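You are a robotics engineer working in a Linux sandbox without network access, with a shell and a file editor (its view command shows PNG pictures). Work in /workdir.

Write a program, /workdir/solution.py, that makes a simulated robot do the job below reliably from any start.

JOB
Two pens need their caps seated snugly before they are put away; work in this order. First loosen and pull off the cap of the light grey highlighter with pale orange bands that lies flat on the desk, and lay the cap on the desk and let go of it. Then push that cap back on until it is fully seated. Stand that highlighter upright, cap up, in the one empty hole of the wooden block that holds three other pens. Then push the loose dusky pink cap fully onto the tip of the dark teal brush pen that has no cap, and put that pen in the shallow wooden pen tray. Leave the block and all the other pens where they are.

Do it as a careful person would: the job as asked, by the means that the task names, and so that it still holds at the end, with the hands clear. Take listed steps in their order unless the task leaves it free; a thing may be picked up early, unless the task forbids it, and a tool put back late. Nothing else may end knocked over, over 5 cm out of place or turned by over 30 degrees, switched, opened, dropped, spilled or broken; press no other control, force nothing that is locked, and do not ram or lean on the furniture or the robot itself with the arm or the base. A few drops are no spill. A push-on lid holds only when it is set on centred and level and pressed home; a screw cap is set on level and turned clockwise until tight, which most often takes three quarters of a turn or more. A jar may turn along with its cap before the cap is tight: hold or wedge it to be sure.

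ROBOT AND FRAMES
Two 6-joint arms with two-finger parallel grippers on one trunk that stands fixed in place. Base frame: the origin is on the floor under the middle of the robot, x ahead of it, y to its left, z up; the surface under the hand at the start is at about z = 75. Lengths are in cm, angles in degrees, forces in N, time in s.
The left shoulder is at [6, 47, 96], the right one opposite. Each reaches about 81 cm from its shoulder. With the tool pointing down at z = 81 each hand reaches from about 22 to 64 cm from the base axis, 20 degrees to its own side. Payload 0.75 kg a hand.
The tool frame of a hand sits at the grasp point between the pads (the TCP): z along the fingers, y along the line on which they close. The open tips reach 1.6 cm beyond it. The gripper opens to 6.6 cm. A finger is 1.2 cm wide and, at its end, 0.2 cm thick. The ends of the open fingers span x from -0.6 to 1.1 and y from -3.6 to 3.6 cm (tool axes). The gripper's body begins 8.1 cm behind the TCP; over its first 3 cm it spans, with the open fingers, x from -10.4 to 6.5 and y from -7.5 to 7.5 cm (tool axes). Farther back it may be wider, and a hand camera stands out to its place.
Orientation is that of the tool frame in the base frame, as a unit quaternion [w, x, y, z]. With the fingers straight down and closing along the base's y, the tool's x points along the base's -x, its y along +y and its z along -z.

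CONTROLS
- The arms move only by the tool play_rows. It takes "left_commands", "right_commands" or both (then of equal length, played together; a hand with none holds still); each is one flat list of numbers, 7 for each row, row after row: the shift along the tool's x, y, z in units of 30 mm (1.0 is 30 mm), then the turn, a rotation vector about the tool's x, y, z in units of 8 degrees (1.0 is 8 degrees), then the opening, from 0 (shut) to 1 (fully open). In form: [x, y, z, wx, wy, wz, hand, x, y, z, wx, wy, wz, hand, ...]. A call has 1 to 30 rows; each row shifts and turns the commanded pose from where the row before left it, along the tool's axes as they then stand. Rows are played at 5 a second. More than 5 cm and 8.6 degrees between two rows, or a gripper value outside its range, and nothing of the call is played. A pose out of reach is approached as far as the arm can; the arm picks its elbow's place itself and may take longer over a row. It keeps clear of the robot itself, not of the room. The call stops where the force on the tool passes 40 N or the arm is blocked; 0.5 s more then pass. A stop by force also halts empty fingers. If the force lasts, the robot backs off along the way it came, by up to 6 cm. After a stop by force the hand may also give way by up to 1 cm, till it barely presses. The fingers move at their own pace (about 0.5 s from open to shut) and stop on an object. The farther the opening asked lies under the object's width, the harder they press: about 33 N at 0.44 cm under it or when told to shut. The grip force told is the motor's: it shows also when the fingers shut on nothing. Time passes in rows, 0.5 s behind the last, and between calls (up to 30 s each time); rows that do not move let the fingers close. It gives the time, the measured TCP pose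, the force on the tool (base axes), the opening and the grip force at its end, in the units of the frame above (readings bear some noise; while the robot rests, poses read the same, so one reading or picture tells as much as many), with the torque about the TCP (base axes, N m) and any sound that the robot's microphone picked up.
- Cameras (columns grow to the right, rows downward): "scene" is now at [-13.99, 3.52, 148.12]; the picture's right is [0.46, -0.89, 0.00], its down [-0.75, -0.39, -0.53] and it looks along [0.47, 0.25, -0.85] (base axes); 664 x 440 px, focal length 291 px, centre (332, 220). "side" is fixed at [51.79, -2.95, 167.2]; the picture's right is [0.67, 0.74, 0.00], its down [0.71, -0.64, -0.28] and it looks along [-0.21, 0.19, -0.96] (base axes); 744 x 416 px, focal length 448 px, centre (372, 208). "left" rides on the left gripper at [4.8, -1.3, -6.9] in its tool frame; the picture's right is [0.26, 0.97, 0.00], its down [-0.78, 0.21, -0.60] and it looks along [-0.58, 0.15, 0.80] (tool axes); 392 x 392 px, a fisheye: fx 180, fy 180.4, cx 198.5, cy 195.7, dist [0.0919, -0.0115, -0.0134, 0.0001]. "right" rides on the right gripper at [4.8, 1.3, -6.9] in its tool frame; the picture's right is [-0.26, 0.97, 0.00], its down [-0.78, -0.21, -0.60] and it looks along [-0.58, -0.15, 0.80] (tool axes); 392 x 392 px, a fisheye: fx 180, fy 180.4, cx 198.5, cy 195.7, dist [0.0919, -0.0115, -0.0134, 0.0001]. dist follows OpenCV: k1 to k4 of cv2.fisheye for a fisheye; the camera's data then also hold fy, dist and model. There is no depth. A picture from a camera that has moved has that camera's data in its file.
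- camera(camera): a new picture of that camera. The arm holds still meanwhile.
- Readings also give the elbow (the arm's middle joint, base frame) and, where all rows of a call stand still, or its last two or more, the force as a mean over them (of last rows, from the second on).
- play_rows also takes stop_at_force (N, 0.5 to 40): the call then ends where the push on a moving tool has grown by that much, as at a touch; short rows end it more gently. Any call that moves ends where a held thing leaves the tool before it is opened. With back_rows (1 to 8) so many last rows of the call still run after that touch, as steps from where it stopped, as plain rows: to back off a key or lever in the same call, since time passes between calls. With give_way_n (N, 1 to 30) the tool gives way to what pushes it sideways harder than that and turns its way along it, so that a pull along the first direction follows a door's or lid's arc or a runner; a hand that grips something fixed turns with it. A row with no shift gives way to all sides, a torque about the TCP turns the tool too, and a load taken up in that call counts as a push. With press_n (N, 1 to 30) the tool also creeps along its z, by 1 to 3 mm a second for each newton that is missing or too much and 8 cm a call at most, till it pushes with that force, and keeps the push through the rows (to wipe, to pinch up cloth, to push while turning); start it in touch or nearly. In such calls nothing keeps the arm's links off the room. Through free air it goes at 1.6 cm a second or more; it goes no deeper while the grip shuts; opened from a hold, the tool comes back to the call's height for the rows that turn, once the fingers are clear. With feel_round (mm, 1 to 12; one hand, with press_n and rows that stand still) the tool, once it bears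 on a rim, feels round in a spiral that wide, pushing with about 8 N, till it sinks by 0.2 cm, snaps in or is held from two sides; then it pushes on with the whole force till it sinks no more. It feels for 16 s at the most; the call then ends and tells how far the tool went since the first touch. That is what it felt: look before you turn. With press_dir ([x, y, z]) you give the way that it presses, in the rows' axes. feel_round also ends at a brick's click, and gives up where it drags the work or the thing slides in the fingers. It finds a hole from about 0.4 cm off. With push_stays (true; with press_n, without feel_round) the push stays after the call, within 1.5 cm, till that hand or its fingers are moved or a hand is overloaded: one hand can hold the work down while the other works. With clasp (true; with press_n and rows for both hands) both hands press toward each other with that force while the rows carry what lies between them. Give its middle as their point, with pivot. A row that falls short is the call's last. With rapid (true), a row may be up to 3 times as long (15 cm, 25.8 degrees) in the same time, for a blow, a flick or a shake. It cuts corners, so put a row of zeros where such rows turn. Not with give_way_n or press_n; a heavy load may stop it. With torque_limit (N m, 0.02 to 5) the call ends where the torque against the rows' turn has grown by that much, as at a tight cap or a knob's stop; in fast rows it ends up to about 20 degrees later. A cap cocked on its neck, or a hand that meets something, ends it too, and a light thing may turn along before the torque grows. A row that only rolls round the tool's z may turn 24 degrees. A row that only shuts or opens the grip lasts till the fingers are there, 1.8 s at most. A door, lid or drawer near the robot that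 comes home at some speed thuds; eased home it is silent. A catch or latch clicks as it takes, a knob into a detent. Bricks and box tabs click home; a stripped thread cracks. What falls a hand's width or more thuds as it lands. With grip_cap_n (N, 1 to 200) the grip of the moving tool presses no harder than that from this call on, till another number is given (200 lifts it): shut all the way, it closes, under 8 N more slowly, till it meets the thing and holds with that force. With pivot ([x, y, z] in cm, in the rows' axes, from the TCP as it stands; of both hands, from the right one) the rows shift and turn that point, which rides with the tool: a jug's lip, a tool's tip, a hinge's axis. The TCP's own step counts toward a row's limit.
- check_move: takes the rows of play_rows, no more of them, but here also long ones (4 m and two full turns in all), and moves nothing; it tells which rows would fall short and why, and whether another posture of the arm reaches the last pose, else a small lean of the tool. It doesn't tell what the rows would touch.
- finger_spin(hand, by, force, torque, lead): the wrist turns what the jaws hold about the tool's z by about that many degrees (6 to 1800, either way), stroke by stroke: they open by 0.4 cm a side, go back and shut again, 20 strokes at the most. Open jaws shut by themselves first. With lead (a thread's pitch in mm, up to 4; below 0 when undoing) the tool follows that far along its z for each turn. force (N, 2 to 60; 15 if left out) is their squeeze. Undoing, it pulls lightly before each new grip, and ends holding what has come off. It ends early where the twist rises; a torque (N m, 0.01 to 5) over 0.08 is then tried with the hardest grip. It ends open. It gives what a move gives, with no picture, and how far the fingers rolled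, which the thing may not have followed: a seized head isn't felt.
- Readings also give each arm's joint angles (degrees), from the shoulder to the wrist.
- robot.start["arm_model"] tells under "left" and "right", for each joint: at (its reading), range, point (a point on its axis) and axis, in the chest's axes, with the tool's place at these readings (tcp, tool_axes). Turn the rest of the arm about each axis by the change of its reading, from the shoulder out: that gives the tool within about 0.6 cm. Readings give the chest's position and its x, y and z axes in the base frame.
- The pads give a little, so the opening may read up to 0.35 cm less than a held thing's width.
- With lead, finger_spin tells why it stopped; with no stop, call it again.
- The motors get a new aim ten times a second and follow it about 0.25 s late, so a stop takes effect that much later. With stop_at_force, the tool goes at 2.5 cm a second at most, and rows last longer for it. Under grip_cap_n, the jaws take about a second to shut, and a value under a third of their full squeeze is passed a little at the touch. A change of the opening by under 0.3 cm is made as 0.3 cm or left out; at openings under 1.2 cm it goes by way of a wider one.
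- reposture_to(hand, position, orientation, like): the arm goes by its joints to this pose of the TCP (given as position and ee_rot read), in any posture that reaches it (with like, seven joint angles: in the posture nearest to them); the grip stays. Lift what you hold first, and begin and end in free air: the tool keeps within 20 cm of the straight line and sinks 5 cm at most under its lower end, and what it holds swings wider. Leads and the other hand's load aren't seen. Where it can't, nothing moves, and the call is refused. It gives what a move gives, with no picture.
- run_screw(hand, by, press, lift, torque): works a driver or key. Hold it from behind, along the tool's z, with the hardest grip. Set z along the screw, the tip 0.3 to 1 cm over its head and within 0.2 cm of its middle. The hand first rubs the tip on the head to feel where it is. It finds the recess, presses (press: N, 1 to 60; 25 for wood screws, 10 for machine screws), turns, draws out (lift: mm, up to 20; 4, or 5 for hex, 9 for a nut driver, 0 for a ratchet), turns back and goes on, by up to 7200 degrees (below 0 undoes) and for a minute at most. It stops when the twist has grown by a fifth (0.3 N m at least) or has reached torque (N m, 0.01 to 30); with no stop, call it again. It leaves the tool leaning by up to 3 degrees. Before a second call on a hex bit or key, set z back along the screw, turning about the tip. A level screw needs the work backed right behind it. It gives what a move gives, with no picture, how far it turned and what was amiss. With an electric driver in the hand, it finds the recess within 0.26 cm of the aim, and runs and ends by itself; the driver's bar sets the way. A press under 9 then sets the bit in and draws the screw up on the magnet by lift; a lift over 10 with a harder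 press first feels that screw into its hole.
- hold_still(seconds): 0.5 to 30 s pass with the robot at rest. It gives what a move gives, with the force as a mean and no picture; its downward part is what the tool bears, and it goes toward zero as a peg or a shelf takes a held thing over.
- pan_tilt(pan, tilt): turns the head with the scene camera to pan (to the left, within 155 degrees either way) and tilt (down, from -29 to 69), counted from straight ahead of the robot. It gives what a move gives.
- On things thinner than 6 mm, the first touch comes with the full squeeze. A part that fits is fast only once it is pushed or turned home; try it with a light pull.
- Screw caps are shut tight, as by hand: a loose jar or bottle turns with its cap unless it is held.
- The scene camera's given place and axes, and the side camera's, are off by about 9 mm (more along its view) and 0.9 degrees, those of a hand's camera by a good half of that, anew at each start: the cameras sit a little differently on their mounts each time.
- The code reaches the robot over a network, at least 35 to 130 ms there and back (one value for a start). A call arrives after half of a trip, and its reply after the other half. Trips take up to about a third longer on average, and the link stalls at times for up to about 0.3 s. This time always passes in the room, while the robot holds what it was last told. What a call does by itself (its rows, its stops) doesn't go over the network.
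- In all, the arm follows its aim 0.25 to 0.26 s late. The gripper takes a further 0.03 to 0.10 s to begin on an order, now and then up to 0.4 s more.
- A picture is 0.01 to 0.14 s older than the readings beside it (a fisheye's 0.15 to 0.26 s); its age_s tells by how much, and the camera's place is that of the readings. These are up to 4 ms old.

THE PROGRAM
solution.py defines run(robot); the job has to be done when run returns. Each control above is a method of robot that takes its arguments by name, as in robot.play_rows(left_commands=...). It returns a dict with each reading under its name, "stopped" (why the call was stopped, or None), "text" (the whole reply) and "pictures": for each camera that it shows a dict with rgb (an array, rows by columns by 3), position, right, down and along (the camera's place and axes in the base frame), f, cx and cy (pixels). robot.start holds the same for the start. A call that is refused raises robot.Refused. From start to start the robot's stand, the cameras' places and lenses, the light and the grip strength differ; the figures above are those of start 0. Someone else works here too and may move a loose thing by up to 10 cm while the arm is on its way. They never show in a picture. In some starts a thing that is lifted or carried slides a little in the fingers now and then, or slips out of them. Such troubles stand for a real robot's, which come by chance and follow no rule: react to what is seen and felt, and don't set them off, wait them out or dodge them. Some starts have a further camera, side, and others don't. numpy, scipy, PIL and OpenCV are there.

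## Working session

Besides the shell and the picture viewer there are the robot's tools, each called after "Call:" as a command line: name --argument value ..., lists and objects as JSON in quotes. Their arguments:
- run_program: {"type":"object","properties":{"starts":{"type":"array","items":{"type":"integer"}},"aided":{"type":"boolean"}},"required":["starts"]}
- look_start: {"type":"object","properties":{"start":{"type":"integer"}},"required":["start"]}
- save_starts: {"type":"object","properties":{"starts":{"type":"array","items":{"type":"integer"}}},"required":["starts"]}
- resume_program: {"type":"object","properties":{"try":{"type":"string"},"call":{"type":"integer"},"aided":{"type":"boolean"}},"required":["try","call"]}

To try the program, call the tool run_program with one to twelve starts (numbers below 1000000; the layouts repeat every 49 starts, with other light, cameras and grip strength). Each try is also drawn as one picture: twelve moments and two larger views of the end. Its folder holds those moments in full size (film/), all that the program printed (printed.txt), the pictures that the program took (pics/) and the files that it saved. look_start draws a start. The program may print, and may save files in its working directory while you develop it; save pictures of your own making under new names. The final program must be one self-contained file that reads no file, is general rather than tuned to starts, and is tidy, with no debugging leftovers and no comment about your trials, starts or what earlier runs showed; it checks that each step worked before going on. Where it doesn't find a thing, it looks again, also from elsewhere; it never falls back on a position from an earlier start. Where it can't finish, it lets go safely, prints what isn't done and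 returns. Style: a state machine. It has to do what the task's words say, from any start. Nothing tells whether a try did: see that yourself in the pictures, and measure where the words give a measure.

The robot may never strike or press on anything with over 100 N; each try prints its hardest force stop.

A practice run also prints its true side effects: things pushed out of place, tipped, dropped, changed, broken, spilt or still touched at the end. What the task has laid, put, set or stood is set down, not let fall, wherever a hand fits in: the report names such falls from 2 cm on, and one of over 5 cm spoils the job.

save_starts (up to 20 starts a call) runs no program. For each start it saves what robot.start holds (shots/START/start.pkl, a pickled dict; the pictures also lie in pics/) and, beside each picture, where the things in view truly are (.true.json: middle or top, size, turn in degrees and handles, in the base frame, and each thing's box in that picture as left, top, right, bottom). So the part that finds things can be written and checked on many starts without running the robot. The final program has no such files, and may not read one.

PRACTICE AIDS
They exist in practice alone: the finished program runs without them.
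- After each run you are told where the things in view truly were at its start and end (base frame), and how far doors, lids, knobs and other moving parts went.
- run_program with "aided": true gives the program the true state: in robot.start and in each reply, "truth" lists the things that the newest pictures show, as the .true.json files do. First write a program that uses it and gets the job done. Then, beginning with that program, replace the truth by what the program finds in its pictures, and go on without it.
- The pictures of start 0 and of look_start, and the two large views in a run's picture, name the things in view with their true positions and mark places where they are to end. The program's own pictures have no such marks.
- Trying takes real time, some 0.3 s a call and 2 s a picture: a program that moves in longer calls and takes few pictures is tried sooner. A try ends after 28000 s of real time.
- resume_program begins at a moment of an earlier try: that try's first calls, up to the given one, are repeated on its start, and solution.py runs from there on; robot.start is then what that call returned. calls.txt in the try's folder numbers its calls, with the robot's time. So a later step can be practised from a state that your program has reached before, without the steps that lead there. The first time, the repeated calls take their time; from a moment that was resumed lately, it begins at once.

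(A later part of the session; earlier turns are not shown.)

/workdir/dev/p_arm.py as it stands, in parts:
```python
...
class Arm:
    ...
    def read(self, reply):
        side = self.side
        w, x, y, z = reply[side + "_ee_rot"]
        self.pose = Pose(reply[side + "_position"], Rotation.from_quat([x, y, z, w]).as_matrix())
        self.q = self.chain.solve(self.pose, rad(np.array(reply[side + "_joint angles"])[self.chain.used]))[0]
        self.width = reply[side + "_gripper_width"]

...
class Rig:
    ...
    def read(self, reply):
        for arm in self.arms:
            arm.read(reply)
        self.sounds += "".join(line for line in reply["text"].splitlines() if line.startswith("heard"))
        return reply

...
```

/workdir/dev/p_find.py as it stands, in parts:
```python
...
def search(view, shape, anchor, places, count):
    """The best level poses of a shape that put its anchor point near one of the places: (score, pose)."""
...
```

Call:
run_program --starts '[0]' --aided true

```text
start 0: the program ran to its end; ended at 24 s after 12 calls; force stops 0; side effects: none; picture: runs/025_start0/film.png
truly, at the start (base frame, cm): apricot highlighter middle [54.2, -3.0, 75.6], turned -90.0 degrees; marker stand's hole top [52.0, 4.1, 75.4], turned -90.0 degrees; rose brush pen middle [54.1, 23.0, 75.5], turned -90.0 degrees; pen tray top [33.0, 26.0, 75.5], turned -90.0 degrees; blush highlighter cap middle [51.9, 6.7, 87.2], turned 0.0 degrees; sepia fineliner cap middle [51.9, 9.3, 87.2], turned 0.0 degrees; black fineliner cap middle [51.9, 11.9, 87.2], turned 0.0 degrees; rose pen cap middle [35.6, 7.0, 75.6], turned -90.0 degrees; blush highlighter middle [52.0, 6.7, 81.6], turned 0.0 degrees; sepia fineliner middle [52.0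, 9.3, 81.6], turned 0.0 degrees; black fineliner middle [52.0, 11.9, 81.6], turned 0.0 degrees; marker stand middle [52.0, 8.0, 77.9], turned -90.0 degrees; misspelt label middle [49.5, -14.0, 75.0], turned -66.0 degrees; eraser middle [25.0, -18.0, 75.6], turned -90.0 degrees; label printer's power key middle [56.6, -13.4, 78.8], slid to -0.0 (shut 0.0, open 0.2); brick brush pen middle [32.5, 24.3, 76.0], turned -90.0 degrees
truly, at the end (base frame, cm): apricot highlighter middle [54.2, -3.0, 75.6], turned -90.0 degrees; marker stand's hole top [52.0, 4.1, 75.4], turned -90.0 degrees; rose brush pen middle [54.1, 23.0, 75.5], turned -90.0 degrees; pen tray top [33.0, 26.0, 75.5], turned -90.0 degrees; blush highlighter cap middle [51.9, 6.7, 87.2], turned 0.0 degrees; moss brush pen middle [32.5, 36.6, 76.0], turned -90.0 degrees; sepia fineliner cap middle [51.9, 9.3, 87.2], turned 0.0 degrees; coral brush pen middle [32.6, 34.5, 76.0], turned -90.0 degrees; plum brush pen middle [32.7, 32.5, 76.0], turned -90.0 degrees; black fineliner cap middle [51.9, 11.9, 87.2], turned 0.0 degrees; sky brush pen middle [32.5, 30.4, 76.0], turned -90.0 degrees; moss pen cap middle [40.0, 36.6, 76.1], turned -90.0 degrees; rose pen cap middle [35.6, 7.0, 75.6], turned -90.0 degrees; coral pen cap middle [40.1, 34.5, 76.1], turned -90.0 degrees; cocoa brush pen middle [32.6, 28.4, 76.0], turned -90.0 degrees; blush highlighter middle [52.0, 6.7, 81.6], turned 0.0 degrees
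truly, parts that move: label printer's power key slides from 0 (shut) to 2 (open) mm: -0 at the start, -0 to -0 on the way, -0 at the end
## still q [ 11.6 -20.  122.4   0.3  78.   11.4] p [30.   41.98 99.87] stopped None

aim [ 11.7 -20.  122.3   0.   78.   11.7] [30.02 42.   99.88]
## to limit q [ 11.5 -20.  122.4   0.2  77.9 170.9] p [30.06 42.04 99.87] stopped None
left joints allow a turn about the tool's z of: [340.0, 0.0]
## beyond 4 rows with shift, back 2 q [ 11.3 -20.1 122.4   0.3  78.4 175.4] p [29.89 42.11 99.89] stopped None
left hand out of reach, approached as far as the arm can: row 1 (row 1: joint 6 at its end (1 is at the shoulder); short by 0.3 cm and 4.0 degrees)
left joints allow a turn about the tool's z of: [350.0, 0.0]
## zero q [ 11.3 -20.1 122.3   0.3  78.4 175.4] p [29.91 42.11 99.92] stopped None
left joints allow a turn about the tool's z of: [350.0, 0.0]
## back 5 q [ 11.3 -20.1 122.2   0.2  78.5 136. ] p [29.93 42.17 99.96] stopped None
left joints allow a turn about the tool's z of: [310.0, -40.0]
reposture goal [29.95 42.18 99.85] [ 11.3 -19.8 122.2   0.1  78.5 136.1]
## reposture q [ 11.2 -20.  122.3   0.2  78.5 135.7] p [29.93 42.19 99.9 ] stopped None

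## zero q [ 11.4 -19.9 122.2  -0.   78.5 135.9] p [29.92 42.19 99.86] stopped None
left joints allow a turn about the tool's z of: [310.0, -40.0]
err [-0.07 -0.15 -0.65] 1.5586657952637764
err [-0.02 -0.04 -0.41] 0.6873279596991942
err [-0.15  0.   -0.41] 0.6965669261591638
left hand would fall short: row 6, 7, 8 (row 6: joint 6 at its end (1 is at the shoulder); short by 0.2 cm and 8.0 degrees; another posture of the arm reaches the last pose)
```

```bash
cd /workdir/dev; grep -n "" ../runs/024_start26/log.txt | sed -n '/look 22[0-9]/,/== stand/p' | cut -c1-230 | head -60
```

```text
222:   look 223 [0.69, 0.54, 0.59, 0.3]
223:      r w 0.95 bias [-0.47 -0.24 -0.33] [ 0.31  3.69 -1.4 ] hold at -3.56 y -0.01 deep 0.12 lean 25.5 yaw 0.6 true [40.6, -17.8, 85.3] y3.0 t88
224:      l w 1.23 bias [-0.8   0.02 -0.13] [ 1.18  1.23 -3.24] hold at 2.13 y 0.05 deep -0.09 lean 24.8 yaw 0.1 true [40.5, -9.2, 85.3] y-3.0 t86
225:  MISFIT [3.14 0.3  0.33 1.  ] true gap 2.98
226:   move 225 l err [ 0.03 -0.    0.07] 0.1deg at [40.16 -9.28 85.24]
227:   look 227 [0.68, 0.54, 0.59, 0.33]
228:      r w 0.95 bias [-0.46 -0.2  -0.34] [ 0.31  3.57 -1.38] hold at -3.55 y -0.01 deep 0.13 lean 25.4 yaw 0.6 true [40.6, -17.8, 85.2] y3.0 t88
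229:      l w 1.23 bias [-0.78  0.03 -0.16] [ 1.13  1.26 -3.09] hold at 2.13 y 0.05 deep -0.09 lean 25.9 yaw 0.2 true [40.5, -9.4, 85.7] y-3.0 t86
230:  MISFIT [3.04 0.08 1.17 1.  ] true gap 2.79
231:   move 230 l err [-0.04 -0.1  -0.03] 0.4deg at [ 40.1  -10.28  85.04]
232:   look 232 [0.65, 0.44, 0.6, 0.2]
233:      r w 0.95 bias [-0.42 -0.19 -0.5 ] [ 0.21  5.78 -1.19] hold at -3.58 y -0.03 deep 0.22 lean 29.6 yaw 0.0 true [40.6, -17.8, 85.2] y3.0 t88
234:      l w 1.23 bias [-0.82  0.2  -0.14] [ 1.88  1.6  -4.74] hold at 2.10 y 0.04 deep -0.03 lean 25.6 yaw 0.3 true [40.4, -10.3, 85.5] y-3.0 t87
235:  MISFIT [2.07 0.09 0.65 1.  ] true gap 1.88
236:   move 233 l err [ 0.03 -0.01  0.04] 0.3deg at [ 40.04 -11.45  85.03]
237:   look 235 [0.63, 0.54, 0.6, 0.35]
238:      r w 0.95 bias [-0.34 -0.19 -0.52] [ 0.35  6.49 -1.47] hold at -3.59 y -0.03 deep 0.21 lean 30.7 yaw -0.2 true [40.6, -17.7, 85.3] y3.0 t88
239:      l w 1.23 bias [-0.76  0.25 -0.1 ] [ 2.08  2.09 -5.17] hold at 2.13 y 0.04 deep -0.09 lean 26.2 yaw 0.0 true [40.5, -11.6, 85.6] y-3.0 t86
240:  MISFIT [0.65 0.04 0.08 1.  ] true gap 0.48
241:  !! 238 play_rows stopped in row 2 (left hand): the force on the tool passed its limit at 40 N (the readings are from after the stop); the commanded pose is now the measured one []
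242:  TROUBLE 238 a move was stopped: stopped in row 2 (left hand): the force on the tool passed its limit at 40 N (the readings are from after the stop); the commanded pose is now the measured one
243:   look 241 [0.62, 0.55, 0.61, 0.34]
244:      r w 0.95 bias [-0.34 -0.19 -0.52] [ 0.42  6.61 -1.48] hold at -3.58 y -0.03 deep 0.21 lean 30.7 yaw -0.4 true [40.5, -17.5, 85.4] y4.0 t87
245:      l w 1.23 bias [-0.76  0.24 -0.1 ] [ 2.19  2.16 -5.25] hold at 2.14 y 0.04 deep -0.10 lean 26.0 yaw -0.1 true [40.4, -11.7, 85.8] y-4.0 t86
246:  MISFIT [0.25 0.01 1.3  1.  ] true gap 0.19
247:   move 244 l err [0.06 0.03 0.15] 0.2deg at [ 39.99 -11.55  85.38]
248:  !! 248 play_rows stopped in row 2 (left hand): the force on the tool passed its limit at 40 N (the readings are from after the stop); the commanded pose is now the measured one []
249:  TROUBLE 248 a move was stopped: stopped in row 2 (left hand): the force on the tool passed its limit at 40 N (the readings are from after the stop); the commanded pose is now the measured one
250:   look 251 [0.62, 0.57, 0.61, 0.34]
251:      r w 0.95 bias [-0.33 -0.21 -0.53] [ 0.51  6.73 -1.69] hold at -3.58 y -0.03 deep 0.20 lean 30.5 yaw -0.5 true [40.7, -17.4, 85.5] y4.0 t86
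252:      l w 1.23 bias [-0.77  0.25 -0.08] [ 2.18  2.37 -5.28] hold at 2.14 y 0.05 deep -0.13 lean 26.0 yaw -0.0 true [40.6, -11.7, 85.8] y-3.0 t86
253:  MISFIT [0.23 0.05 1.34 1.  ] true gap 0.08
254:   move 254 l err [ 0.   -0.01  0.2 ] 0.4deg at [ 40.16 -11.54  85.55]
255:  !! 258 play_rows None ['heard: snap']
256:   look 262 [0.62, 0.55, 0.62, 0.43]
257:      r w 0.95 bias [-0.34 -0.23 -0.5 ] [ 0.57  6.15 -1.73] hold at -3.56 y -0.03 deep 0.17 lean 29.4 yaw -0.3 true [40.8, -17.4, 85.6] y4.0 t86
258:      l w 1.23 bias [-0.77  0.21 -0.07] [ 2.    2.26 -4.81] hold at 2.13 y 0.06 deep -0.12 lean 25.7 yaw -0.2 true [40.7, -11.8, 85.9] y-4.0 t85
259:  MISFIT [0.1  0.03 1.47 1.  ] true gap -0.02
260:   move 265 l err [-0.08  0.16  0.5 ] 1.0deg at [36.93 -9.46 90.74]
261:== stand call 265 t 462.9 cpu 33
```

```bash
cd /workdir/dev; grep -n "" ../runs/024_start23/log.txt | sed -n '/look 10[5-9]/,/== recover/p' | cut -c1-230 | head -30; echo ...; grep -n "" ../runs/024_start23/log.txt | sed -n '/== recap call 159/,/== clear call 207/p' | cut -c1-260 | grep -v "^[0-9]*:      " | head -60
```

```text
102:   look 106 [0.71, 0.62, 0.62, 0.44]
103:      r w 0.96 bias [-0.67 -0.34 -0.47] [ 1.36  2.21 -0.81] hold at -3.36 y -0.07 deep 0.20 lean 29.5 yaw -0.5 true [36.3, -17.8, 85.0] y1.0 t91
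104:      l w 1.22 bias [-0.9  -0.03 -0.09] [ 1.6   0.21 -1.66] hold at 2.01 y 0.10 deep 0.13 lean 25.6 yaw 0.5 true [36.0, -9.4, 84.8] y0.0 t91
105:  MISFIT [2.99 0.1  0.5  1.  ] true gap 2.78
106:   move 107 l err [ 0.01 -0.04 -0.08] 0.3deg at [ 35.7  -10.5   84.94]
107:   look 109 [0.66, 0.54, 0.61, 0.42]
108:      r w 0.96 bias [-0.65 -0.32 -0.47] [ 1.53  2.35 -1.18] hold at -3.35 y -0.06 deep 0.18 lean 29.6 yaw -0.5 true [36.3, -17.8, 85.0] y1.0 t91
109:      l w 1.22 bias [-0.87 -0.02 -0.1 ] [ 1.59  0.69 -1.66] hold at 2.04 y 0.10 deep 0.12 lean 26.6 yaw 0.3 true [36.0, -10.3, 84.7] y0.0 t91
110:  MISFIT [2.02 0.1  0.31 1.  ] true gap 1.89
111:   move 112 l err [0.56 0.38 0.01] 0.9deg at [ 36.27 -11.35  85.  ]
112:   look 114 [0.68, 0.59, 0.66, 0.27]
113:      r w 0.96 bias [-0.61 -0.28 -0.52] [ 1.62  4.   -0.97] hold at -3.24 y -0.04 deep 0.15 lean 26.8 yaw -1.0 true [36.5, -18.5, 84.8] y-2.0 t87
114:      l w 1.22 bias [-0.86  0.06 -0.11] [ 2.33  1.01 -2.94] hold at 2.03 y 0.10 deep 0.12 lean 25.7 yaw 0.3 true [36.6, -11.2, 84.8] y1.0 t90
115:  MISFIT [1.9  0.19 5.9  1.  ] true gap 1.68
116:  TROUBLE 114 the left arm cannot reach that far
117:== recover call 114 t 217.6 cpu 17
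...
159:== recap call 159 t 336.2 cpu 20
160:   travel 160 r to [ 41.21 -18.93  83.55] err [ 0.09 -0.15  0.46] margin 27 [ 46.  43.  69. -17.  90. -34.]
161:   look 161 [0.93]
163:  recognised highlighter False [ 41.21 -18.17  75.55] hd -93.3 el 0.0 true [41.3, -19.1, 75.5] y175.0 t90
164:  pinch highlighter right 18.0 hold at -3.50 y 0.00 deep -0.00 lean 28.0 yaw 0.0 roll 0
165:   move 163 r err [ 0.02 -0.2  -0.07] 0.7deg at [ 41.21 -18.7   78.98]
166:   look 164 [0.94]
168:   move 166 r err [ 0.06 -0.1   0.06] 0.1deg at [ 41.23 -18.62  76.91]
169:   look 167 [0.94]
171:   move 168 r err [ 0.03 -0.14 -0.04] 0.4deg at [ 41.19 -18.66  76.51]
172:   move 169 r err [ 0.14 -0.1   0.15] 0.6deg at [ 41.31 -18.62  75.6 ]
173:   move 172 r err [ 0.04  0.09 -0.03] 0.4deg at [ 41.58 -18.55  80.06]
174:   look 173 [0.73]
176:   travel 175 l to [32.89 -8.69 83.55] err [ 0.2   0.28 -0.17] margin 15 [ 62.  42.  72.  10.  39. 160.]
177:   look 176 [0.86]
179:  recognised highlighter's cap False [33.09 -8.91 75.55] hd 96.8 el -0.0 true [33.0, -9.2, 75.5] y5.0 t91
180:  pinch highlighter's cap left 17.2 hold at 2.10 y 0.00 deep -0.00 lean 28.0 yaw 0.0 roll 0
181:   move 179 l err [0.3  0.13 0.27] 0.5deg at [33.36 -8.48 79.31]
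182:   look 180 [0.79]
184:   move 183 l err [ 1.05 -0.19  1.44] 1.8deg at [34.06 -8.83 78.28]
185:   look 184 [0.79]
187:   move 186 l err [0.97 0.07 0.97] 1.5deg at [33.97 -8.58 77.51]
188:  !! 187 play_rows stopped in row 11 (left hand): the force on the tool passed its limit at 40 N (the readings are from after the stop) (hand on the other arm); the commanded pose is now the measured one []
189:  TROUBLE 187 a move was stopped: stopped in row 11 (left hand): the force on the tool passed its limit at 40 N (the readings are from after the stop) (hand on the other arm); the commanded pose is now the measured one
190:== recover call 187 t 394.9 cpu 22
191:   move 189 l err [-0.25  0.09  0.16] 0.4deg at [33.59 -6.49 81.57]
192:   travel 190 l to [29.65 42.   98.85] err [-0.41 -0.71 -0.94] margin 50 [ 11. -20. 124.   3.  76.  10.]
193:  place [ 37.17 -30.    75.55] hd 180.0 el 0.0
194:   travel 192 r to [ 40.58 -29.92  79.08] err [-0.02 -1.65 -0.61] margin 31 [20. 39. 89.  7. 77. 19.]
195:   move 193 r err [ 0.26 -1.4  -0.32] 2.7deg at [ 40.84 -31.32  77.34]
196:   move 194 r err [ 0.39 -1.48 -0.32] 2.6deg at [ 40.97 -31.39  76.89]
197:   move 195 r err [ 0.42 -1.41 -0.19] 2.7deg at [ 41.01 -31.33  76.58]
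198:   move 196 r err [ 0.42 -1.46 -0.22] 2.8deg at [ 41.01 -31.38  76.1 ]
199:   move 197 r err [ 0.52 -1.48 -0.21] 2.7deg at [ 41.1  -31.4   75.65]
200:   move 198 r err [ 0.45 -1.48 -0.21] 2.6deg at [ 41.04 -31.4   75.21]
201:   move 199 r err [ 0.63 -1.73  0.18] 2.7deg at [ 41.21 -31.65  75.14]
202:   move 200 r err [ 0.75 -1.91  0.61] 2.8deg at [ 41.33 -31.83  75.12]
203:   move 203 r err [ 0.17 -1.44 -0.34] 2.6deg at [ 41.78 -34.59  78.26]
204:   move 205 r err [-0.01 -1.34 -0.26] 2.7deg at [ 41.79 -35.91  80.99]
205:   look 206 [0.74]
207:  recognised highlighter False [ 42.17 -33.44  75.55] hd -178.3 el -0.0 true [42.1, -34.5, 75.5] y91.0 t90
208:   travel 207 r to [ 29.65 -42.    98.85] err [0.16 0.36 0.19] margin 47 [ 14. -20. 121.  -2.  79.  15.]
209:== clear call 207 t 449.1 cpu 22
```

```bash
cd /workdir/runs; python - <<'E'
import glob,re,numpy as np
rows=[]
for d in sorted(glob.glob('02[0-4]_start*')):
    try: L=open(d+'/log.txt').read().split('\n')
    except: continue
    cur=None; st=None
    for l in L:
        if l.startswith('=='):
            if cur and cur['n']>1: rows.append(cur)
            cur=None; st=l.split()[1]
        if 'meeting' in l:
            v=[float(x) for x in re.findall(r'-?\d+\.?\d*',l)]
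            x,y,z,hd,el=v[:5]; ax=np.array([np.cos(np.radians(hd)),np.sin(np.radians(hd)),0]); side=np.cross([0,0,1],ax)
            roll=lambda u: round(-np.degrees(np.arctan2(np.dot(u,side),u[2]))/5)*5
            cur=dict(d=d,st=st,cfg=(int(x),int(y),int(hd),roll(v[5:8]),roll(v[8:11])),n=0,q=[],snap=False,r=[])
        if cur and 'travel' in l and len(cur['q'])<2: cur['q'].append(l.split('margin')[1])
        if cur and 'MISFIT' in l: cur['n']+=1
        if cur and 'snap' in l: cur['snap']=True
        m=re.search(r'look \d+ \[(.*)\]',l)
        if cur and m and len(m.group(1).split(','))==4: cur['r'].append([float(t) for t in m.group(1).split(',')])
for r in sorted(rows,key=lambda r:(r['st'],r['cfg'])): print(r['st'],r['cfg'],r['d'],r['n'],r['snap'],np.mean(r['r'],0).round(2) if r['r'] else '',*r['q'])
E
```

```text
cap_brush (30, -14, -110, 30, -60) 022_start13 2 False [0.76 0.22 0.28 0.47]  17 [ 47.   5. 132. -46.  32. -96.]  23 [ 73.  47.  63. -25.  47. 152.]
cap_brush (36, -14, -110, 60, -30) 024_start27 10 True [0.53 0.57 0.65 0.6 ]  36 [  56.    4.  113.  -33.   51. -105.]  18 [  73.   49.   75.  -85.   35. -157.]
cap_brush (36, -14, -90, 60, -45) 022_start1037 8 True [0.51 0.48 0.64 0.52]  17 [ 39.  -1. 142.  60.  32. 107.]  21 [  74.   49.   78.  -95.   37. -137.]
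cap_brush (36, -8, -110, 30, -45) 022_start777 8 True [0.64 0.56 0.42 0.54]  46 [ 72.   6. 109. -34.  61. -91.]  23 [ 64.  40.  75. -23.  38. 146.]
cap_brush (36, -8, -110, 60, -30) 022_start8 9 True [0.68 0.61 0.62 0.51]  44 [  59.   12.  100.  -26.   59. -109.]  21 [  71.   41.   93.  -97.   36. -142.]
cap_brush (36, -8, -110, 60, -30) 023_start19 10 True [0.71 0.64 0.53 0.63]  43 [  64.   14.   99.  -33.   58. -101.]  19 [  71.   40.   94. -100.   34. -141.]
cap_brush (36, -8, -110, 60, -30) 024_start14 9 True [0.78 0.6  0.56 0.54]  44 [  61.   12.   98.  -22.   59. -105.]  18 [  70.   39.   95. -103.   33. -138.]
cap_brush (36, -8, -110, 60, -15) 023_start17 7 True [0.76 0.74 0.6  0.56]  41 [  63.   12.  101.  -32.   56. -103.]  21 [  71.   40.   94. -104.   36. -137.]
cap_brush (36, -8, -90, 60, -30) 022_start12 9 True [0.69 0.55 0.59 0.55]  24 [  73.   41.   94. -103.   39. -126.]  39 [ 26.  31.  98.  40.  71. 104.]
cap_brush (36, -8, -90, 60, -30) 023_start21 8 True [0.63 0.55 0.63 0.67]  32 [  59.    5.  111.  -31.   47. -110.]  23 [  76.   47.   79.  -76.   55. -150.]
cap_brush (36, -8, -90, 60, -30) 023_start24 9 True [0.43 0.64 0.58 0.57]  41 [  57.    8.  106.  -25.   56. -111.]  23 [  76.   47.   78.  -75.   56. -150.]
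cap_brush (36, -8, -70, 45, -30) 022_start10 8 True [0.44 0.67 0.55 0.49]  48 [ 48.  21. 120. -21.  63. -28.]  26 [  75.   44.   80.  -67.   47. -142.]
cap_brush (36, -8, -70, 45, -30) 022_start13 9 True [0.48 0.64 0.58 0.48]  27 [  74.   43.   80.  -66.   47. -143.]  27 [29. 43. 72. 28. 91. 99.]
cap_brush (36, -8, -70, 45, -30) 023_start23 9 True [0.53 0.67 0.6  0.58]  30 [  51.   11.  103.  -25.   45. -124.]  27 [  74.   43.   79.  -64.   48. -146.]
cap_brush (40, -8, -110, 30, -45) 023_start15 8 True [0.8  0.55 0.47 0.55]  31 [ 76.  21. 107. -40.  46. -86.]  24 [ 60.  43.  70. -18.  39. 138.]
cap_brush (40, -8, -110, 30, -45) 023_start22 9 True [0.76 0.58 0.44 0.55]  34 [ 71.  17. 111. -30.  49. -90.]  25 [ 60.  43.  69. -18.  40. 139.]
cap_brush (40, -8, -110, 30, -45) 024_start23 13 True [0.69 0.5  0.48 0.67]  46 [  72.    8.  105.  -22.   61. -103.]  24 [ 60.  43.  70. -19.  39. 139.]
cap_brush (40, -8, -110, 30, -45) 024_start25 10 True [0.7  0.56 0.49 0.6 ]  31 [  63.    9.  120.  -20.   46. -106.]  26 [ 61.  44.  67. -19.  41. 140.]
cap_brush (40, -8, -110, 30, -45) 024_start26 9 True [0.77 0.58 0.5  0.56]  30 [ 73.  16. 115. -39.  45. -84.]  25 [ 60.  44.  68. -19.  40. 140.]
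cap_brush (40, -8, -90, 60, -30) 024_start24 8 True [0.43 0.72 0.57 0.54]  20 [  62.    8.  124.  -19.   35. -101.]  20 [  72.   50.   74.  -77.   52. -154.]
recap (32, -20, 70, 45, -30) 024_start14 31 True [0.59 0.64 0.57 0.33]  46 [ 18.  24. 115.  46.  72. 109.]  12 [ 65.  42.  71.   2.  27. 126.]
recap (36, -14, 90, 30, -60) 022_start10 6 True [0.76 0.54 0.61 0.47]  40 [ 26.  30.  97.  39.  71. 103.]  23 [  72.   41.   94. -105.   38. -125.]
recap (36, -14, 90, 30, -60) 022_start1037 7 True [0.76 0.59 0.52 0.44]  40 [ 26.  30.  98.  40.  71. 103.]  22 [  72.   42.   94. -108.   37. -122.]
recap (36, -14, 90, 30, -60) 022_start13 7 True [0.76 0.67 0.61 0.43]  40 [ 27.  30.  97.  39.  72. 105.]  23 [  73.   42.   93. -104.   38. -126.]
recap (36, -14, 90, 30, -60) 022_start777 7 True [0.75 0.57 0.64 0.34]  40 [ 26.  30.  98.  39.  71. 104.]  22 [  72.   42.   93. -104.   37. -127.]
recap (36, -14, 90, 30, -60) 022_start8 7 True [0.75 0.65 0.56 0.51]  40 [ 26.  30.  97.  38.  72. 105.]  22 [  72.   42.   93. -104.   37. -126.]
recap (36, -14, 90, 30, -60) 023_start21 17 True [0.71 0.58 0.53 0.4 ]  40 [ 27.  30.  96.  38.  72. 105.]  24 [  76.   40.   93. -100.   39. -129.]
recap (36, -14, 90, 30, -45) 024_start23 6 False [0.7  0.61 0.63 0.38]  40 [ 26.  30.  98.  41.  70. 103.]  13 [  72.   36.   90.  -73.   28. -151.]
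recap (36, -14, 90, 30, -45) 024_start24 7 True [0.67 0.56 0.57 0.41]  39 [ 27.  31.  97.  38.  72. 105.]  12 [  71.   35.   91.  -75.   27. -149.]
recap (36, -14, 90, 30, -45) 024_start25 10 True [0.76 0.6  0.6  0.39]  40 [ 27.  30.  97.  38.  72. 104.]  12 [  71.   36.   90.  -71.   27. -152.]
recap (36, -14, 110, 30, -45) 023_start19 6 True [0.77 0.57 0.67 0.53]  31 [28. 39. 81. 31. 86. 96.]  25 [  79.   45.   73.  -60.   53. -148.]
recap (36, -14, 110, 30, -45) 023_start22 7 True [0.76 0.57 0.61 0.38]  31 [28. 39. 82. 31. 86. 95.]  27 [  79.   43.   77.  -62.   51. -146.]
recap (36, -8, 90, 30, -60) 022_start12 6 True [0.76 0.7  0.61 0.39]  16 [  63.   34.   94.  -26.   31. -130.]  35 [ 33.  35.  89.  42.  71. 111.]
recap (36, -8, 110, 30, -45) 023_start14 7 True [0.79 0.53 0.58 0.3 ]  17 [ 55.  36.  93.  31.  32. 121.]  26 [ 33.  44.  71.  36.  87. 103.]
recap (36, -8, 110, 30, -45) 023_start15 8 True [0.7  0.55 0.67 0.29]  22 [ 54.  40.  84.  26.  37. 125.]  26 [ 34.  44.  69.  32.  89. 103.]
recap (36, -8, 110, 30, -45) 023_start17 16 True [0.74 0.58 0.61 0.33]  17 [  63.   34.   94.  -29.   32. -123.]  26 [ 34.  44.  70.  34.  88. 103.]
recap (36, -8, 110, 30, -45) 023_start23 7 True [0.71 0.61 0.67 0.37]  16 [  63.   34.   95.  -31.   31. -122.]  26 [ 34.  44.  71.  34.  87. 103.]
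recap (36, -8, 110, 30, -45) 023_start24 16 True [0.73 0.58 0.62 0.35]  23 [ 52.  40.  84.  28.  38. 121.]  26 [ 35.  44.  69.  32.  89. 104.]
recap (40, -14, 90, 45, -30) 024_start14 4 False [0.7  0.67 0.62 0.34]  25 [ 23.  45.  75.  40.  92. 113.]  12 [ 62.  38.  78. -22.  27. 161.]
recap (40, -14, 90, 45, -30) 024_start23 20 True [0.64 0.62 0.63 0.37]  22 [ 25.  48.  69.  36.  96. 116.]  10 [ 62.  38.  80. -23.  25. 161.]
recap (40, -14, 90, 45, -30) 024_start26 24 True [0.65 0.53 0.6  0.26]  25 [ 23.  45.  75.  40.  92. 112.]  13 [ 63.  39.  78. -24.  28. 162.]
recap (40, -14, 110, 30, -45) 024_start27 21 True [0.79 0.53 0.58 0.33]  25 [26. 45. 69. 31. 92. 96.]  22 [  75.   46.   70.  -59.   51. -153.]
```

```bash
cd /workdir/dev; sed -n '/== recap/,/== stand/p' ../runs/024_start27/log.txt | sed -n '/meeting/,$p' | cut -c1-200 | sed -e 's/ hold at / h /; s/deep/d/; s/lean/l/' | head -120; sed -n 1,45p p_shape.py
```

```text
  meeting [ 40. -14.  84.] hd 110.0 el 0.0 ups [0.47 0.17 0.87] [-0.66 -0.24  0.71]
   travel 90 r to [ 41.22 -17.18  84.1 ] err [ 0.23 -0.03  0.32] margin 25 [26. 45. 69. 31. 92. 96.]
   travel 94 l to [35.72 -8.55 86.11] err [-0.21  0.04 -0.24] margin 22 [  75.   46.   70.  -59.   51. -153.]
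   look 96 [0.8, 0.55, 0.61]
      r w 0.99 bias [-0.11 -0.33  0.61] [ 0.27 -0.55 -0.29] h -3.41 y -0.00 d 0.12 l 28.3 yaw 0.8 true [41.1, -17.5, 83.2] y16.0 t96
      l w 1.22 bias [ 0.09 -0.66  0.23] [ 1.1  -0.11 -0.83] h 2.25 y 0.06 d 0.09 l 27.3 yaw 0.3 true [35.9, -8.6, 85.9] y22.0 t92
  MISFIT [4.22 2.66 0.97 0.  ] true gap 5.03
   move 98 l err [-0.01 -0.06  0.01] 0.2deg at [37.61 -9.26 83.81]
   look 100 [0.81, 0.54, 0.59, 0.34]
      r w 0.99 bias [-0.44  0.07  0.69] [-0.78 -1.78  1.88] h -3.40 y -0.00 d 0.12 l 28.3 yaw 0.8 true [41.1, -17.5, 83.2] y16.0 t96
      l w 1.22 bias [ 0.04 -0.75 -0.28] [ 1.18 -1.69 -0.58] h 2.23 y 0.07 d 0.01 l 25.8 yaw 0.3 true [37.4, -9.3, 83.5] y21.0 t93
  MISFIT [3.54 1.35 2.84 1.  ] true gap 3.38
   move 103 l err [-0.11  0.02 -0.14] 0.3deg at [38.13 -9.28 82.84]
   look 105 [0.81, 0.53, 0.58, 0.35]
      r w 0.99 bias [-0.44  0.07  0.69] [-1.09 -1.95  2.29] h -3.41 y -0.01 d 0.12 l 28.3 yaw 0.7 true [41.1, -17.5, 83.2] y16.0 t96
      l w 1.22 bias [ 0.04 -0.75 -0.28] [ 1.1  -2.24 -0.59] h 2.24 y 0.07 d 0.04 l 25.7 yaw 0.3 true [38.2, -9.6, 82.2] y21.0 t95
  MISFIT [3.13 0.16 1.   1.  ] true gap 2.85
   move 108 l err [-0.03  0.03  0.  ] 0.1deg at [38.21 -9.27 82.95]
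   look 110 [0.81, 0.54, 0.57, 0.35]
      r w 0.99 bias [-0.43  0.07  0.71] [-1.02 -1.92  2.22] h -3.41 y -0.01 d 0.13 l 28.4 yaw 0.8 true [41.1, -17.5, 83.2] y16.0 t96
      l w 1.22 bias [ 0.05 -0.76 -0.28] [ 1.13 -2.13 -0.6 ] h 2.25 y 0.07 d 0.06 l 25.6 yaw 0.3 true [38.3, -9.6, 82.3] y21.0 t96
  MISFIT [3.05 0.04 0.22 1.  ] true gap 2.8
   move 113 l err [ 0.08 -0.27 -0.1 ] 0.2deg at [ 38.57 -10.41  82.88]
   look 115 [0.8, 0.47, 0.59, 0.32]
      r w 0.99 bias [-0.38  0.05  0.59] [-1.1  -1.28  2.14] h -3.42 y -0.02 d 0.23 l 29.5 yaw 0.6 true [41.1, -17.5, 83.2] y16.0 t96
      l w 1.22 bias [ 0.02 -0.65 -0.24] [ 1.2  -2.03 -0.97] h 2.25 y 0.06 d 0.06 l 25.7 yaw 0.3 true [38.7, -10.7, 82.2] y21.0 t96
  MISFIT [1.9  0.2  0.19 1.  ] true gap 1.66
   move 117 l err [0.05 0.01 0.08] 0.5deg at [ 38.5  -10.16  83.03]
   look 119 [0.76, 0.5, 0.56, 0.31]
      r w 0.99 bias [-0.37  0.07  0.59] [-1.04 -1.09  2.19] h -3.42 y -0.03 d 0.26 l 29.7 yaw 0.6 true [41.1, -17.5, 83.2] y15.0 t96
      l w 1.22 bias [ 0.04 -0.64 -0.24] [ 1.34 -1.96 -1.06] h 2.25 y 0.06 d 0.06 l 26.0 yaw 0.4 true [38.6, -10.5, 82.5] y21.0 t96
  MISFIT [2.09 0.13 0.52 1.  ] true gap 1.84
   move 120 l err [-0.06  0.03  0.04] 0.2deg at [ 38.36 -10.11  82.97]
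   look 122 [0.76, 0.47, 0.57, 0.3]
      r w 0.99 bias [-0.38  0.07  0.57] [-1.06 -1.04  2.22] h -3.42 y -0.03 d 0.26 l 29.8 yaw 0.6 true [41.1, -17.5, 83.2] y15.0 t96
      l w 1.22 bias [ 0.02 -0.62 -0.25] [ 1.35 -1.98 -1.09] h 2.24 y 0.06 d 0.10 l 25.4 yaw 0.4 true [38.5, -10.4, 82.5] y21.0 t96
  MISFIT [2.24 0.07 0.58 1.  ] true gap 1.97
   move 125 l err [ 0.04  0.22 -0.12] 0.8deg at [ 38.86 -11.08  82.91]
   look 127 [0.8, 0.49, 0.59, 0.29]
      r w 0.99 bias [-0.37  0.06  0.59] [-0.86 -0.99  2.02] h -3.41 y -0.02 d 0.23 l 29.6 yaw 0.7 true [41.6, -18.3, 83.1] y15.0 t97
      l w 1.22 bias [ 0.03 -0.64 -0.24] [ 1.42 -1.71 -1.06] h 2.25 y 0.06 d 0.04 l 25.9 yaw 0.4 true [39.0, -11.3, 82.3] y21.0 t95
  MISFIT [1.97 0.15 1.51 1.  ] true gap 1.88
   move 130 l err [-0.06 -0.06  0.24] 0.1deg at [ 38.8  -10.63  82.99]
   look 132 [0.78, 0.51, 0.56, 0.44]
      r w 0.99 bias [-0.24  0.01  0.51] [-1.08 -0.34  2.34] h -3.44 y -0.06 d 0.36 l 31.1 yaw 0.2 true [41.1, -17.6, 83.2] y15.0 t96
      l w 1.22 bias [ 0.05 -0.52 -0.13] [ 1.59 -2.1  -1.49] h 2.29 y 0.07 d -0.03 l 24.8 yaw -0.1 true [38.9, -10.9, 82.4] y21.0 t96
  MISFIT [1.45 0.17 1.46 1.  ] true gap 1.47
   move 135 l err [-0.04  0.15  0.05] 0.2deg at [38.23 -9.66 82.9 ]
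   look 137 [0.8, 0.54, 0.58, 0.34]
      r w 0.99 bias [-0.41  0.06  0.7 ] [-0.86 -1.93  2.16] h -3.41 y -0.01 d 0.12 l 28.4 yaw 0.8 true [41.1, -17.6, 83.2] y15.0 t96
      l w 1.22 bias [ 0.05 -0.75 -0.27] [ 1.25 -1.99 -0.5 ] h 2.24 y 0.07 d 0.03 l 25.7 yaw 0.3 true [38.4, -9.9, 82.5] y22.0 t95
  MISFIT [2.8  0.2  1.24 1.  ] true gap 2.56
   move 140 l err [ 0.04 -0.03 -0.1 ] 0.2deg at [38.49 -9.9  82.84]
   look 142 [0.77, 0.53, 0.59, 0.3]
      r w 0.99 bias [-0.35  0.04  0.65] [-1.1  -1.52  2.45] h -3.41 y -0.02 d 0.20 l 29.3 yaw 0.7 true [41.1, -17.5, 83.2] y15.0 t96
      l w 1.22 bias [ 0.05 -0.68 -0.22] [ 1.33 -2.34 -0.83] h 2.24 y 0.07 d 0.03 l 25.6 yaw 0.3 true [38.6, -10.2, 82.2] y21.0 t96
  MISFIT [2.37 0.16 0.38 1.  ] true gap 2.16
   move 145 l err [-0.    0.15 -0.52] 0.8deg at [38.39 -9.7  82.37]
   look 147 [0.81, 0.54, 0.58, 0.29]
      r w 0.99 bias [-0.38  0.05  0.66] [-1.28 -1.69  2.42] h -3.41 y -0.02 d 0.19 l 29.0 yaw 0.6 true [41.1, -17.5, 83.2] y15.0 t96
      l w 1.22 bias [ 0.04 -0.7  -0.25] [ 1.14 -2.39 -0.84] h 2.23 y 0.07 d 0.03 l 25.8 yaw 0.3 true [38.5, -10.0, 81.8] y20.0 t95
  MISFIT [2.69 0.51 0.86 1.  ] true gap 2.44
   move 150 l err [-0.03  0.12 -0.3 ] 0.5deg at [38.19 -9.2  82.55]
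   look 152 [0.81, 0.54, 0.57, 0.36]
      r w 0.99 bias [-0.42  0.06  0.7 ] [-1.33 -2.01  2.25] h -3.40 y -0.01 d 0.12 l 28.3 yaw 0.8 true [41.1, -17.5, 83.2] y15.0 t96
      l w 1.22 bias [ 0.04 -0.75 -0.27] [ 0.94 -2.29 -0.72] h 2.24 y 0.07 d 0.04 l 25.5 yaw 0.3 true [38.3, -9.5, 81.9] y20.0 t96
  MISFIT [3.2  0.29 0.44 1.  ] true gap 2.95
   move 155 l err [-0.19  0.04 -0.06] 0.5deg at [38.06 -9.27 82.83]
   look 157 [0.81, 0.55, 0.57, 0.27]
      r w 0.99 bias [-0.44  0.07  0.72] [-1.34 -2.12  2.16] h -3.40 y -0.01 d 0.12 l 28.3 yaw 0.8 true [41.1, -17.5, 83.2] y15.0 t96
      l w 1.22 bias [ 0.04 -0.77 -0.29] [ 0.87 -2.21 -0.68] h 2.25 y 0.07 d 0.07 l 26.3 yaw 0.2 true [38.2, -9.6, 82.2] y20.0 t95
  MISFIT [3.16 0.15 1.07 1.  ] true gap 2.85
   move 160 l err [ 0.15 -0.1   0.35] 0.8deg at [38.38 -9.42 83.23]
   look 162 [0.81, 0.56, 0.58, 0.28]
      r w 0.99 bias [-0.4   0.08  0.71] [-1.14 -2.    2.32] h -3.40 y -0.01 d 0.14 l 28.5 yaw 0.8 true [41.1, -17.5, 83.2] y15.0 t96
      l w 1.22 bias [ 0.07 -0.75 -0.27] [ 1.12 -2.23 -0.6 ] h 2.25 y 0.06 d 0.08 l 25.6 yaw 0.2 true [38.4, -9.8, 82.5] y21.0 t97
  MISFIT [2.82 0.37 1.06 1.  ] true gap 2.56
   move 165 l err [-0.13 -0.04 -0.26] 0.1deg at [38.08 -9.32 82.62]
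   look 167 [0.81, 0.56, 0.57, 0.27]
      r w 0.99 bias [-0.44  0.08  0.7 ] [-1.06 -2.03  2.19] h -3.41 y -0.01 d 0.12 l 28.3 yaw 0.8 true [41.1, -17.5, 83.2] y15.0 t96
      l w 1.22 bias [ 0.03 -0.75 -0.3 ] [ 1.11 -2.08 -0.57] h 2.24 y 0.07 d 0.05 l 26.2 yaw 0.3 true [38.2, -9.6, 81.9] y21.0 t96
  MISFIT [3.17 0.3  0.35 1.  ] true gap 2.89
   move 170 l err [-0.04 -0.03  0.03] 0.3deg at [38.19 -9.36 82.93]
   look 172 [0.81, 0.59, 0.58, 0.32]
      r w 0.99 bias [-0.4   0.07  0.72] [-1.14 -2.17  2.35] h -3.40 y -0.01 d 0.12 l 28.3 yaw 0.8 true [41.1, -17.5, 83.2] y15.0 t96
      l w 1.22 bias [ 0.07 -0.75 -0.27] [ 1.06 -2.3  -0.47] h 2.25 y 0.06 d 0.07 l 25.7 yaw 0.3 true [38.3, -9.7, 82.2] y21.0 t96
  MISFIT [2.92 0.05 0.28 1.  ] true gap 2.72
   move 173 l err [0.05 0.03 0.07] 0.2deg at [ 38.54 -10.1   83.01]
   look 175 [0.76, 0.5, 0.56, 0.29]
      r w 0.99 bias [-0.37  0.07  0.64] [-1.06 -1.41  2.24] h -3.41 y -0.02 d 0.22 l 29.4 yaw 0.7 true [41.1, -17.5, 83.2] y15.0 t96
      l w 1.22 bias [ 0.04 -0.67 -0.25] [ 1.31 -2.04 -0.92] h 2.25 y 0.06 d 0.08 l 25.4 yaw 0.3 true [38.6, -10.4, 82.4] y21.0 t96
  MISFIT [2.17 0.09 0.67 1.  ] true gap 1.94
   move 178 l err [ 0.13 -0.11  0.07] 0.2deg at [ 38.95 -11.39  83.07]
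   look 180 [0.8, 0.56, 0.58, 0.41]
      r w 0.99 bias [-0.3   0.05  0.55] [-1.   -0.67  1.98] h -3.43 y -0.03 d 0.31 l 30.5 yaw 0.5 true [41.1, -17.5, 83.2] y16.0 t96
      l w 1.22 bias [ 0.03 -0.57 -0.2 ] [ 1.44 -1.68 -1.35] h 2.24 y 0.05 d 0.03 l 26.0 yaw 0.2 true [39.0, -11.7, 82.5] y21.0 t95
  MISFIT [0.75 0.09 0.39 1.  ] true gap 0.58
   move 181 l err [ 0.05  0.06 -0.03] 0.3deg at [ 39.12 -12.    83.07]
   look 183 [0.78, 0.57, 0.56, 0.4]
      r w 0.99 bias [-0.32  0.06  0.59] [-0.93 -0.96  1.88] h -3.42 y -0.03 d 0.25 l 29.8 yaw 0.5 true [41.2, -17.6, 83.2] y15.0 t96
      l w 1.22 bias [ 0.04 -0.61 -0.22] [ 1.35 -1.6  -1.13] h 2.25 y 0.06 d 0.06 l 26.8 yaw 0.3 true [39.3, -12.2, 82.5] y21.0 t95
  MISFIT [0.24 0.08 0.79 1.  ] true gap 0.14
  !! 187 play_rows None ['heard: snap']
   look 191 [0.79, 0.57, 0.57, 0.4]
      r w 0.99 bias [-0.3   0.03  0.55] [-0.9  -0.66  1.78] h -3.42 y -0.04 d 0.27 l 29.9 yaw 0.3 true [41.2, -17.6, 83.2] y15.0 t96
      l w 1.22 bias [ 0.03 -0.58 -0.19] [ 1.42 -1.48 -1.32] h 2.25 y 0.07 d 0.04 l 26.5 yaw 0.2 true [39.3, -12.3, 82.5] y21.0 t95
  MISFIT [0.07 0.06 0.43 1.  ] true gap 0.05
   move 194 l err [ 0.03 -0.06 -0.01] 0.0deg at [ 34.39 -11.18  87.2 ]
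== stand call 194 t 346.5 cpu 26


# ---------------------------------------------------------------- what the things look like

# Colours, as steps in colour_features from that of the desk.
WOOD, PALE, SHADE = (0, 0, 0), (-0.06, 0.1, 0.04), (0, -0.01, -0.12)
HOLLOW, BLACK = (0.06, -0.1, -0.22), (-0.25, 0.3, -0.4)
GREY, ORANGE, SLATE, STEEL = (-0.3, 0.4, 0.1), (0.03, 0.13, 0.08), (-0.32, 0.36, -0.11), (-0.3, 0.32, 0.1)
TEAL, PINK, NIB, DARK = (-0.58, 0.43, -0.17), (0.14, 0.25, -0.1), (0.02, 0.07, -0.2), (0, 0.08, -0.24)


class Outline:
    """Straight edges (start, end, step in colour, probe depth); seen from outside, they run clockwise."""

    def __init__(self, edges, spacing):
        rows = []
        for start, end, contrast, depth in edges:
            start, end = np.array(start, float), np.array(end, float)
            count = max(round(norm(end - start) / (spacing * depth)), 2)
            rows += [(start + (end - start) * (k + 0.5) / count, unit(end - start), contrast, depth)
                     for k in range(count)]
        self.points, self.tangents, self.contrast, self.depth = (np.array(part, np.float32) for part in zip(*rows))
        self.weight, self.centre = np.ones(len(rows), np.float32), self.points.mean(axis=0)

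    def edges(self, eyes):
        size = (len(eyes), *self.points.shape)
        return np.broadcast_to(self.points, size), np.broadcast_to(self.tangents, size)


def rectangle(middle, half, contrast, depth):
    corners = np.array([(1, 1, 0), (1, -1, 0), (-1, -1, 0), (-1, 1, 0)]) * [*half, 0] + middle
    return [(corners[k - 1], corners[k], contrast, depth) for k in range(4)]


class Group:
    """Several shapes as one: (shape, pose, weight)."""

    def __init__(self, parts):
        self.parts, self.centre = parts, parts[0][0].centre
        self.contrast = np.concatenate([shape.contrast for shape, _, _ in parts])
        self.depth = np.concatenate([shape.depth for shape, _, _ in parts])
        self.weight = np.concatenate([shape.weight * weight for shape, _, weight in parts])

    def edges(self, eyes):
        found = [(pose, *shape.edges(pose.local(eyes))) for shape, pose, _ in self.parts]
```

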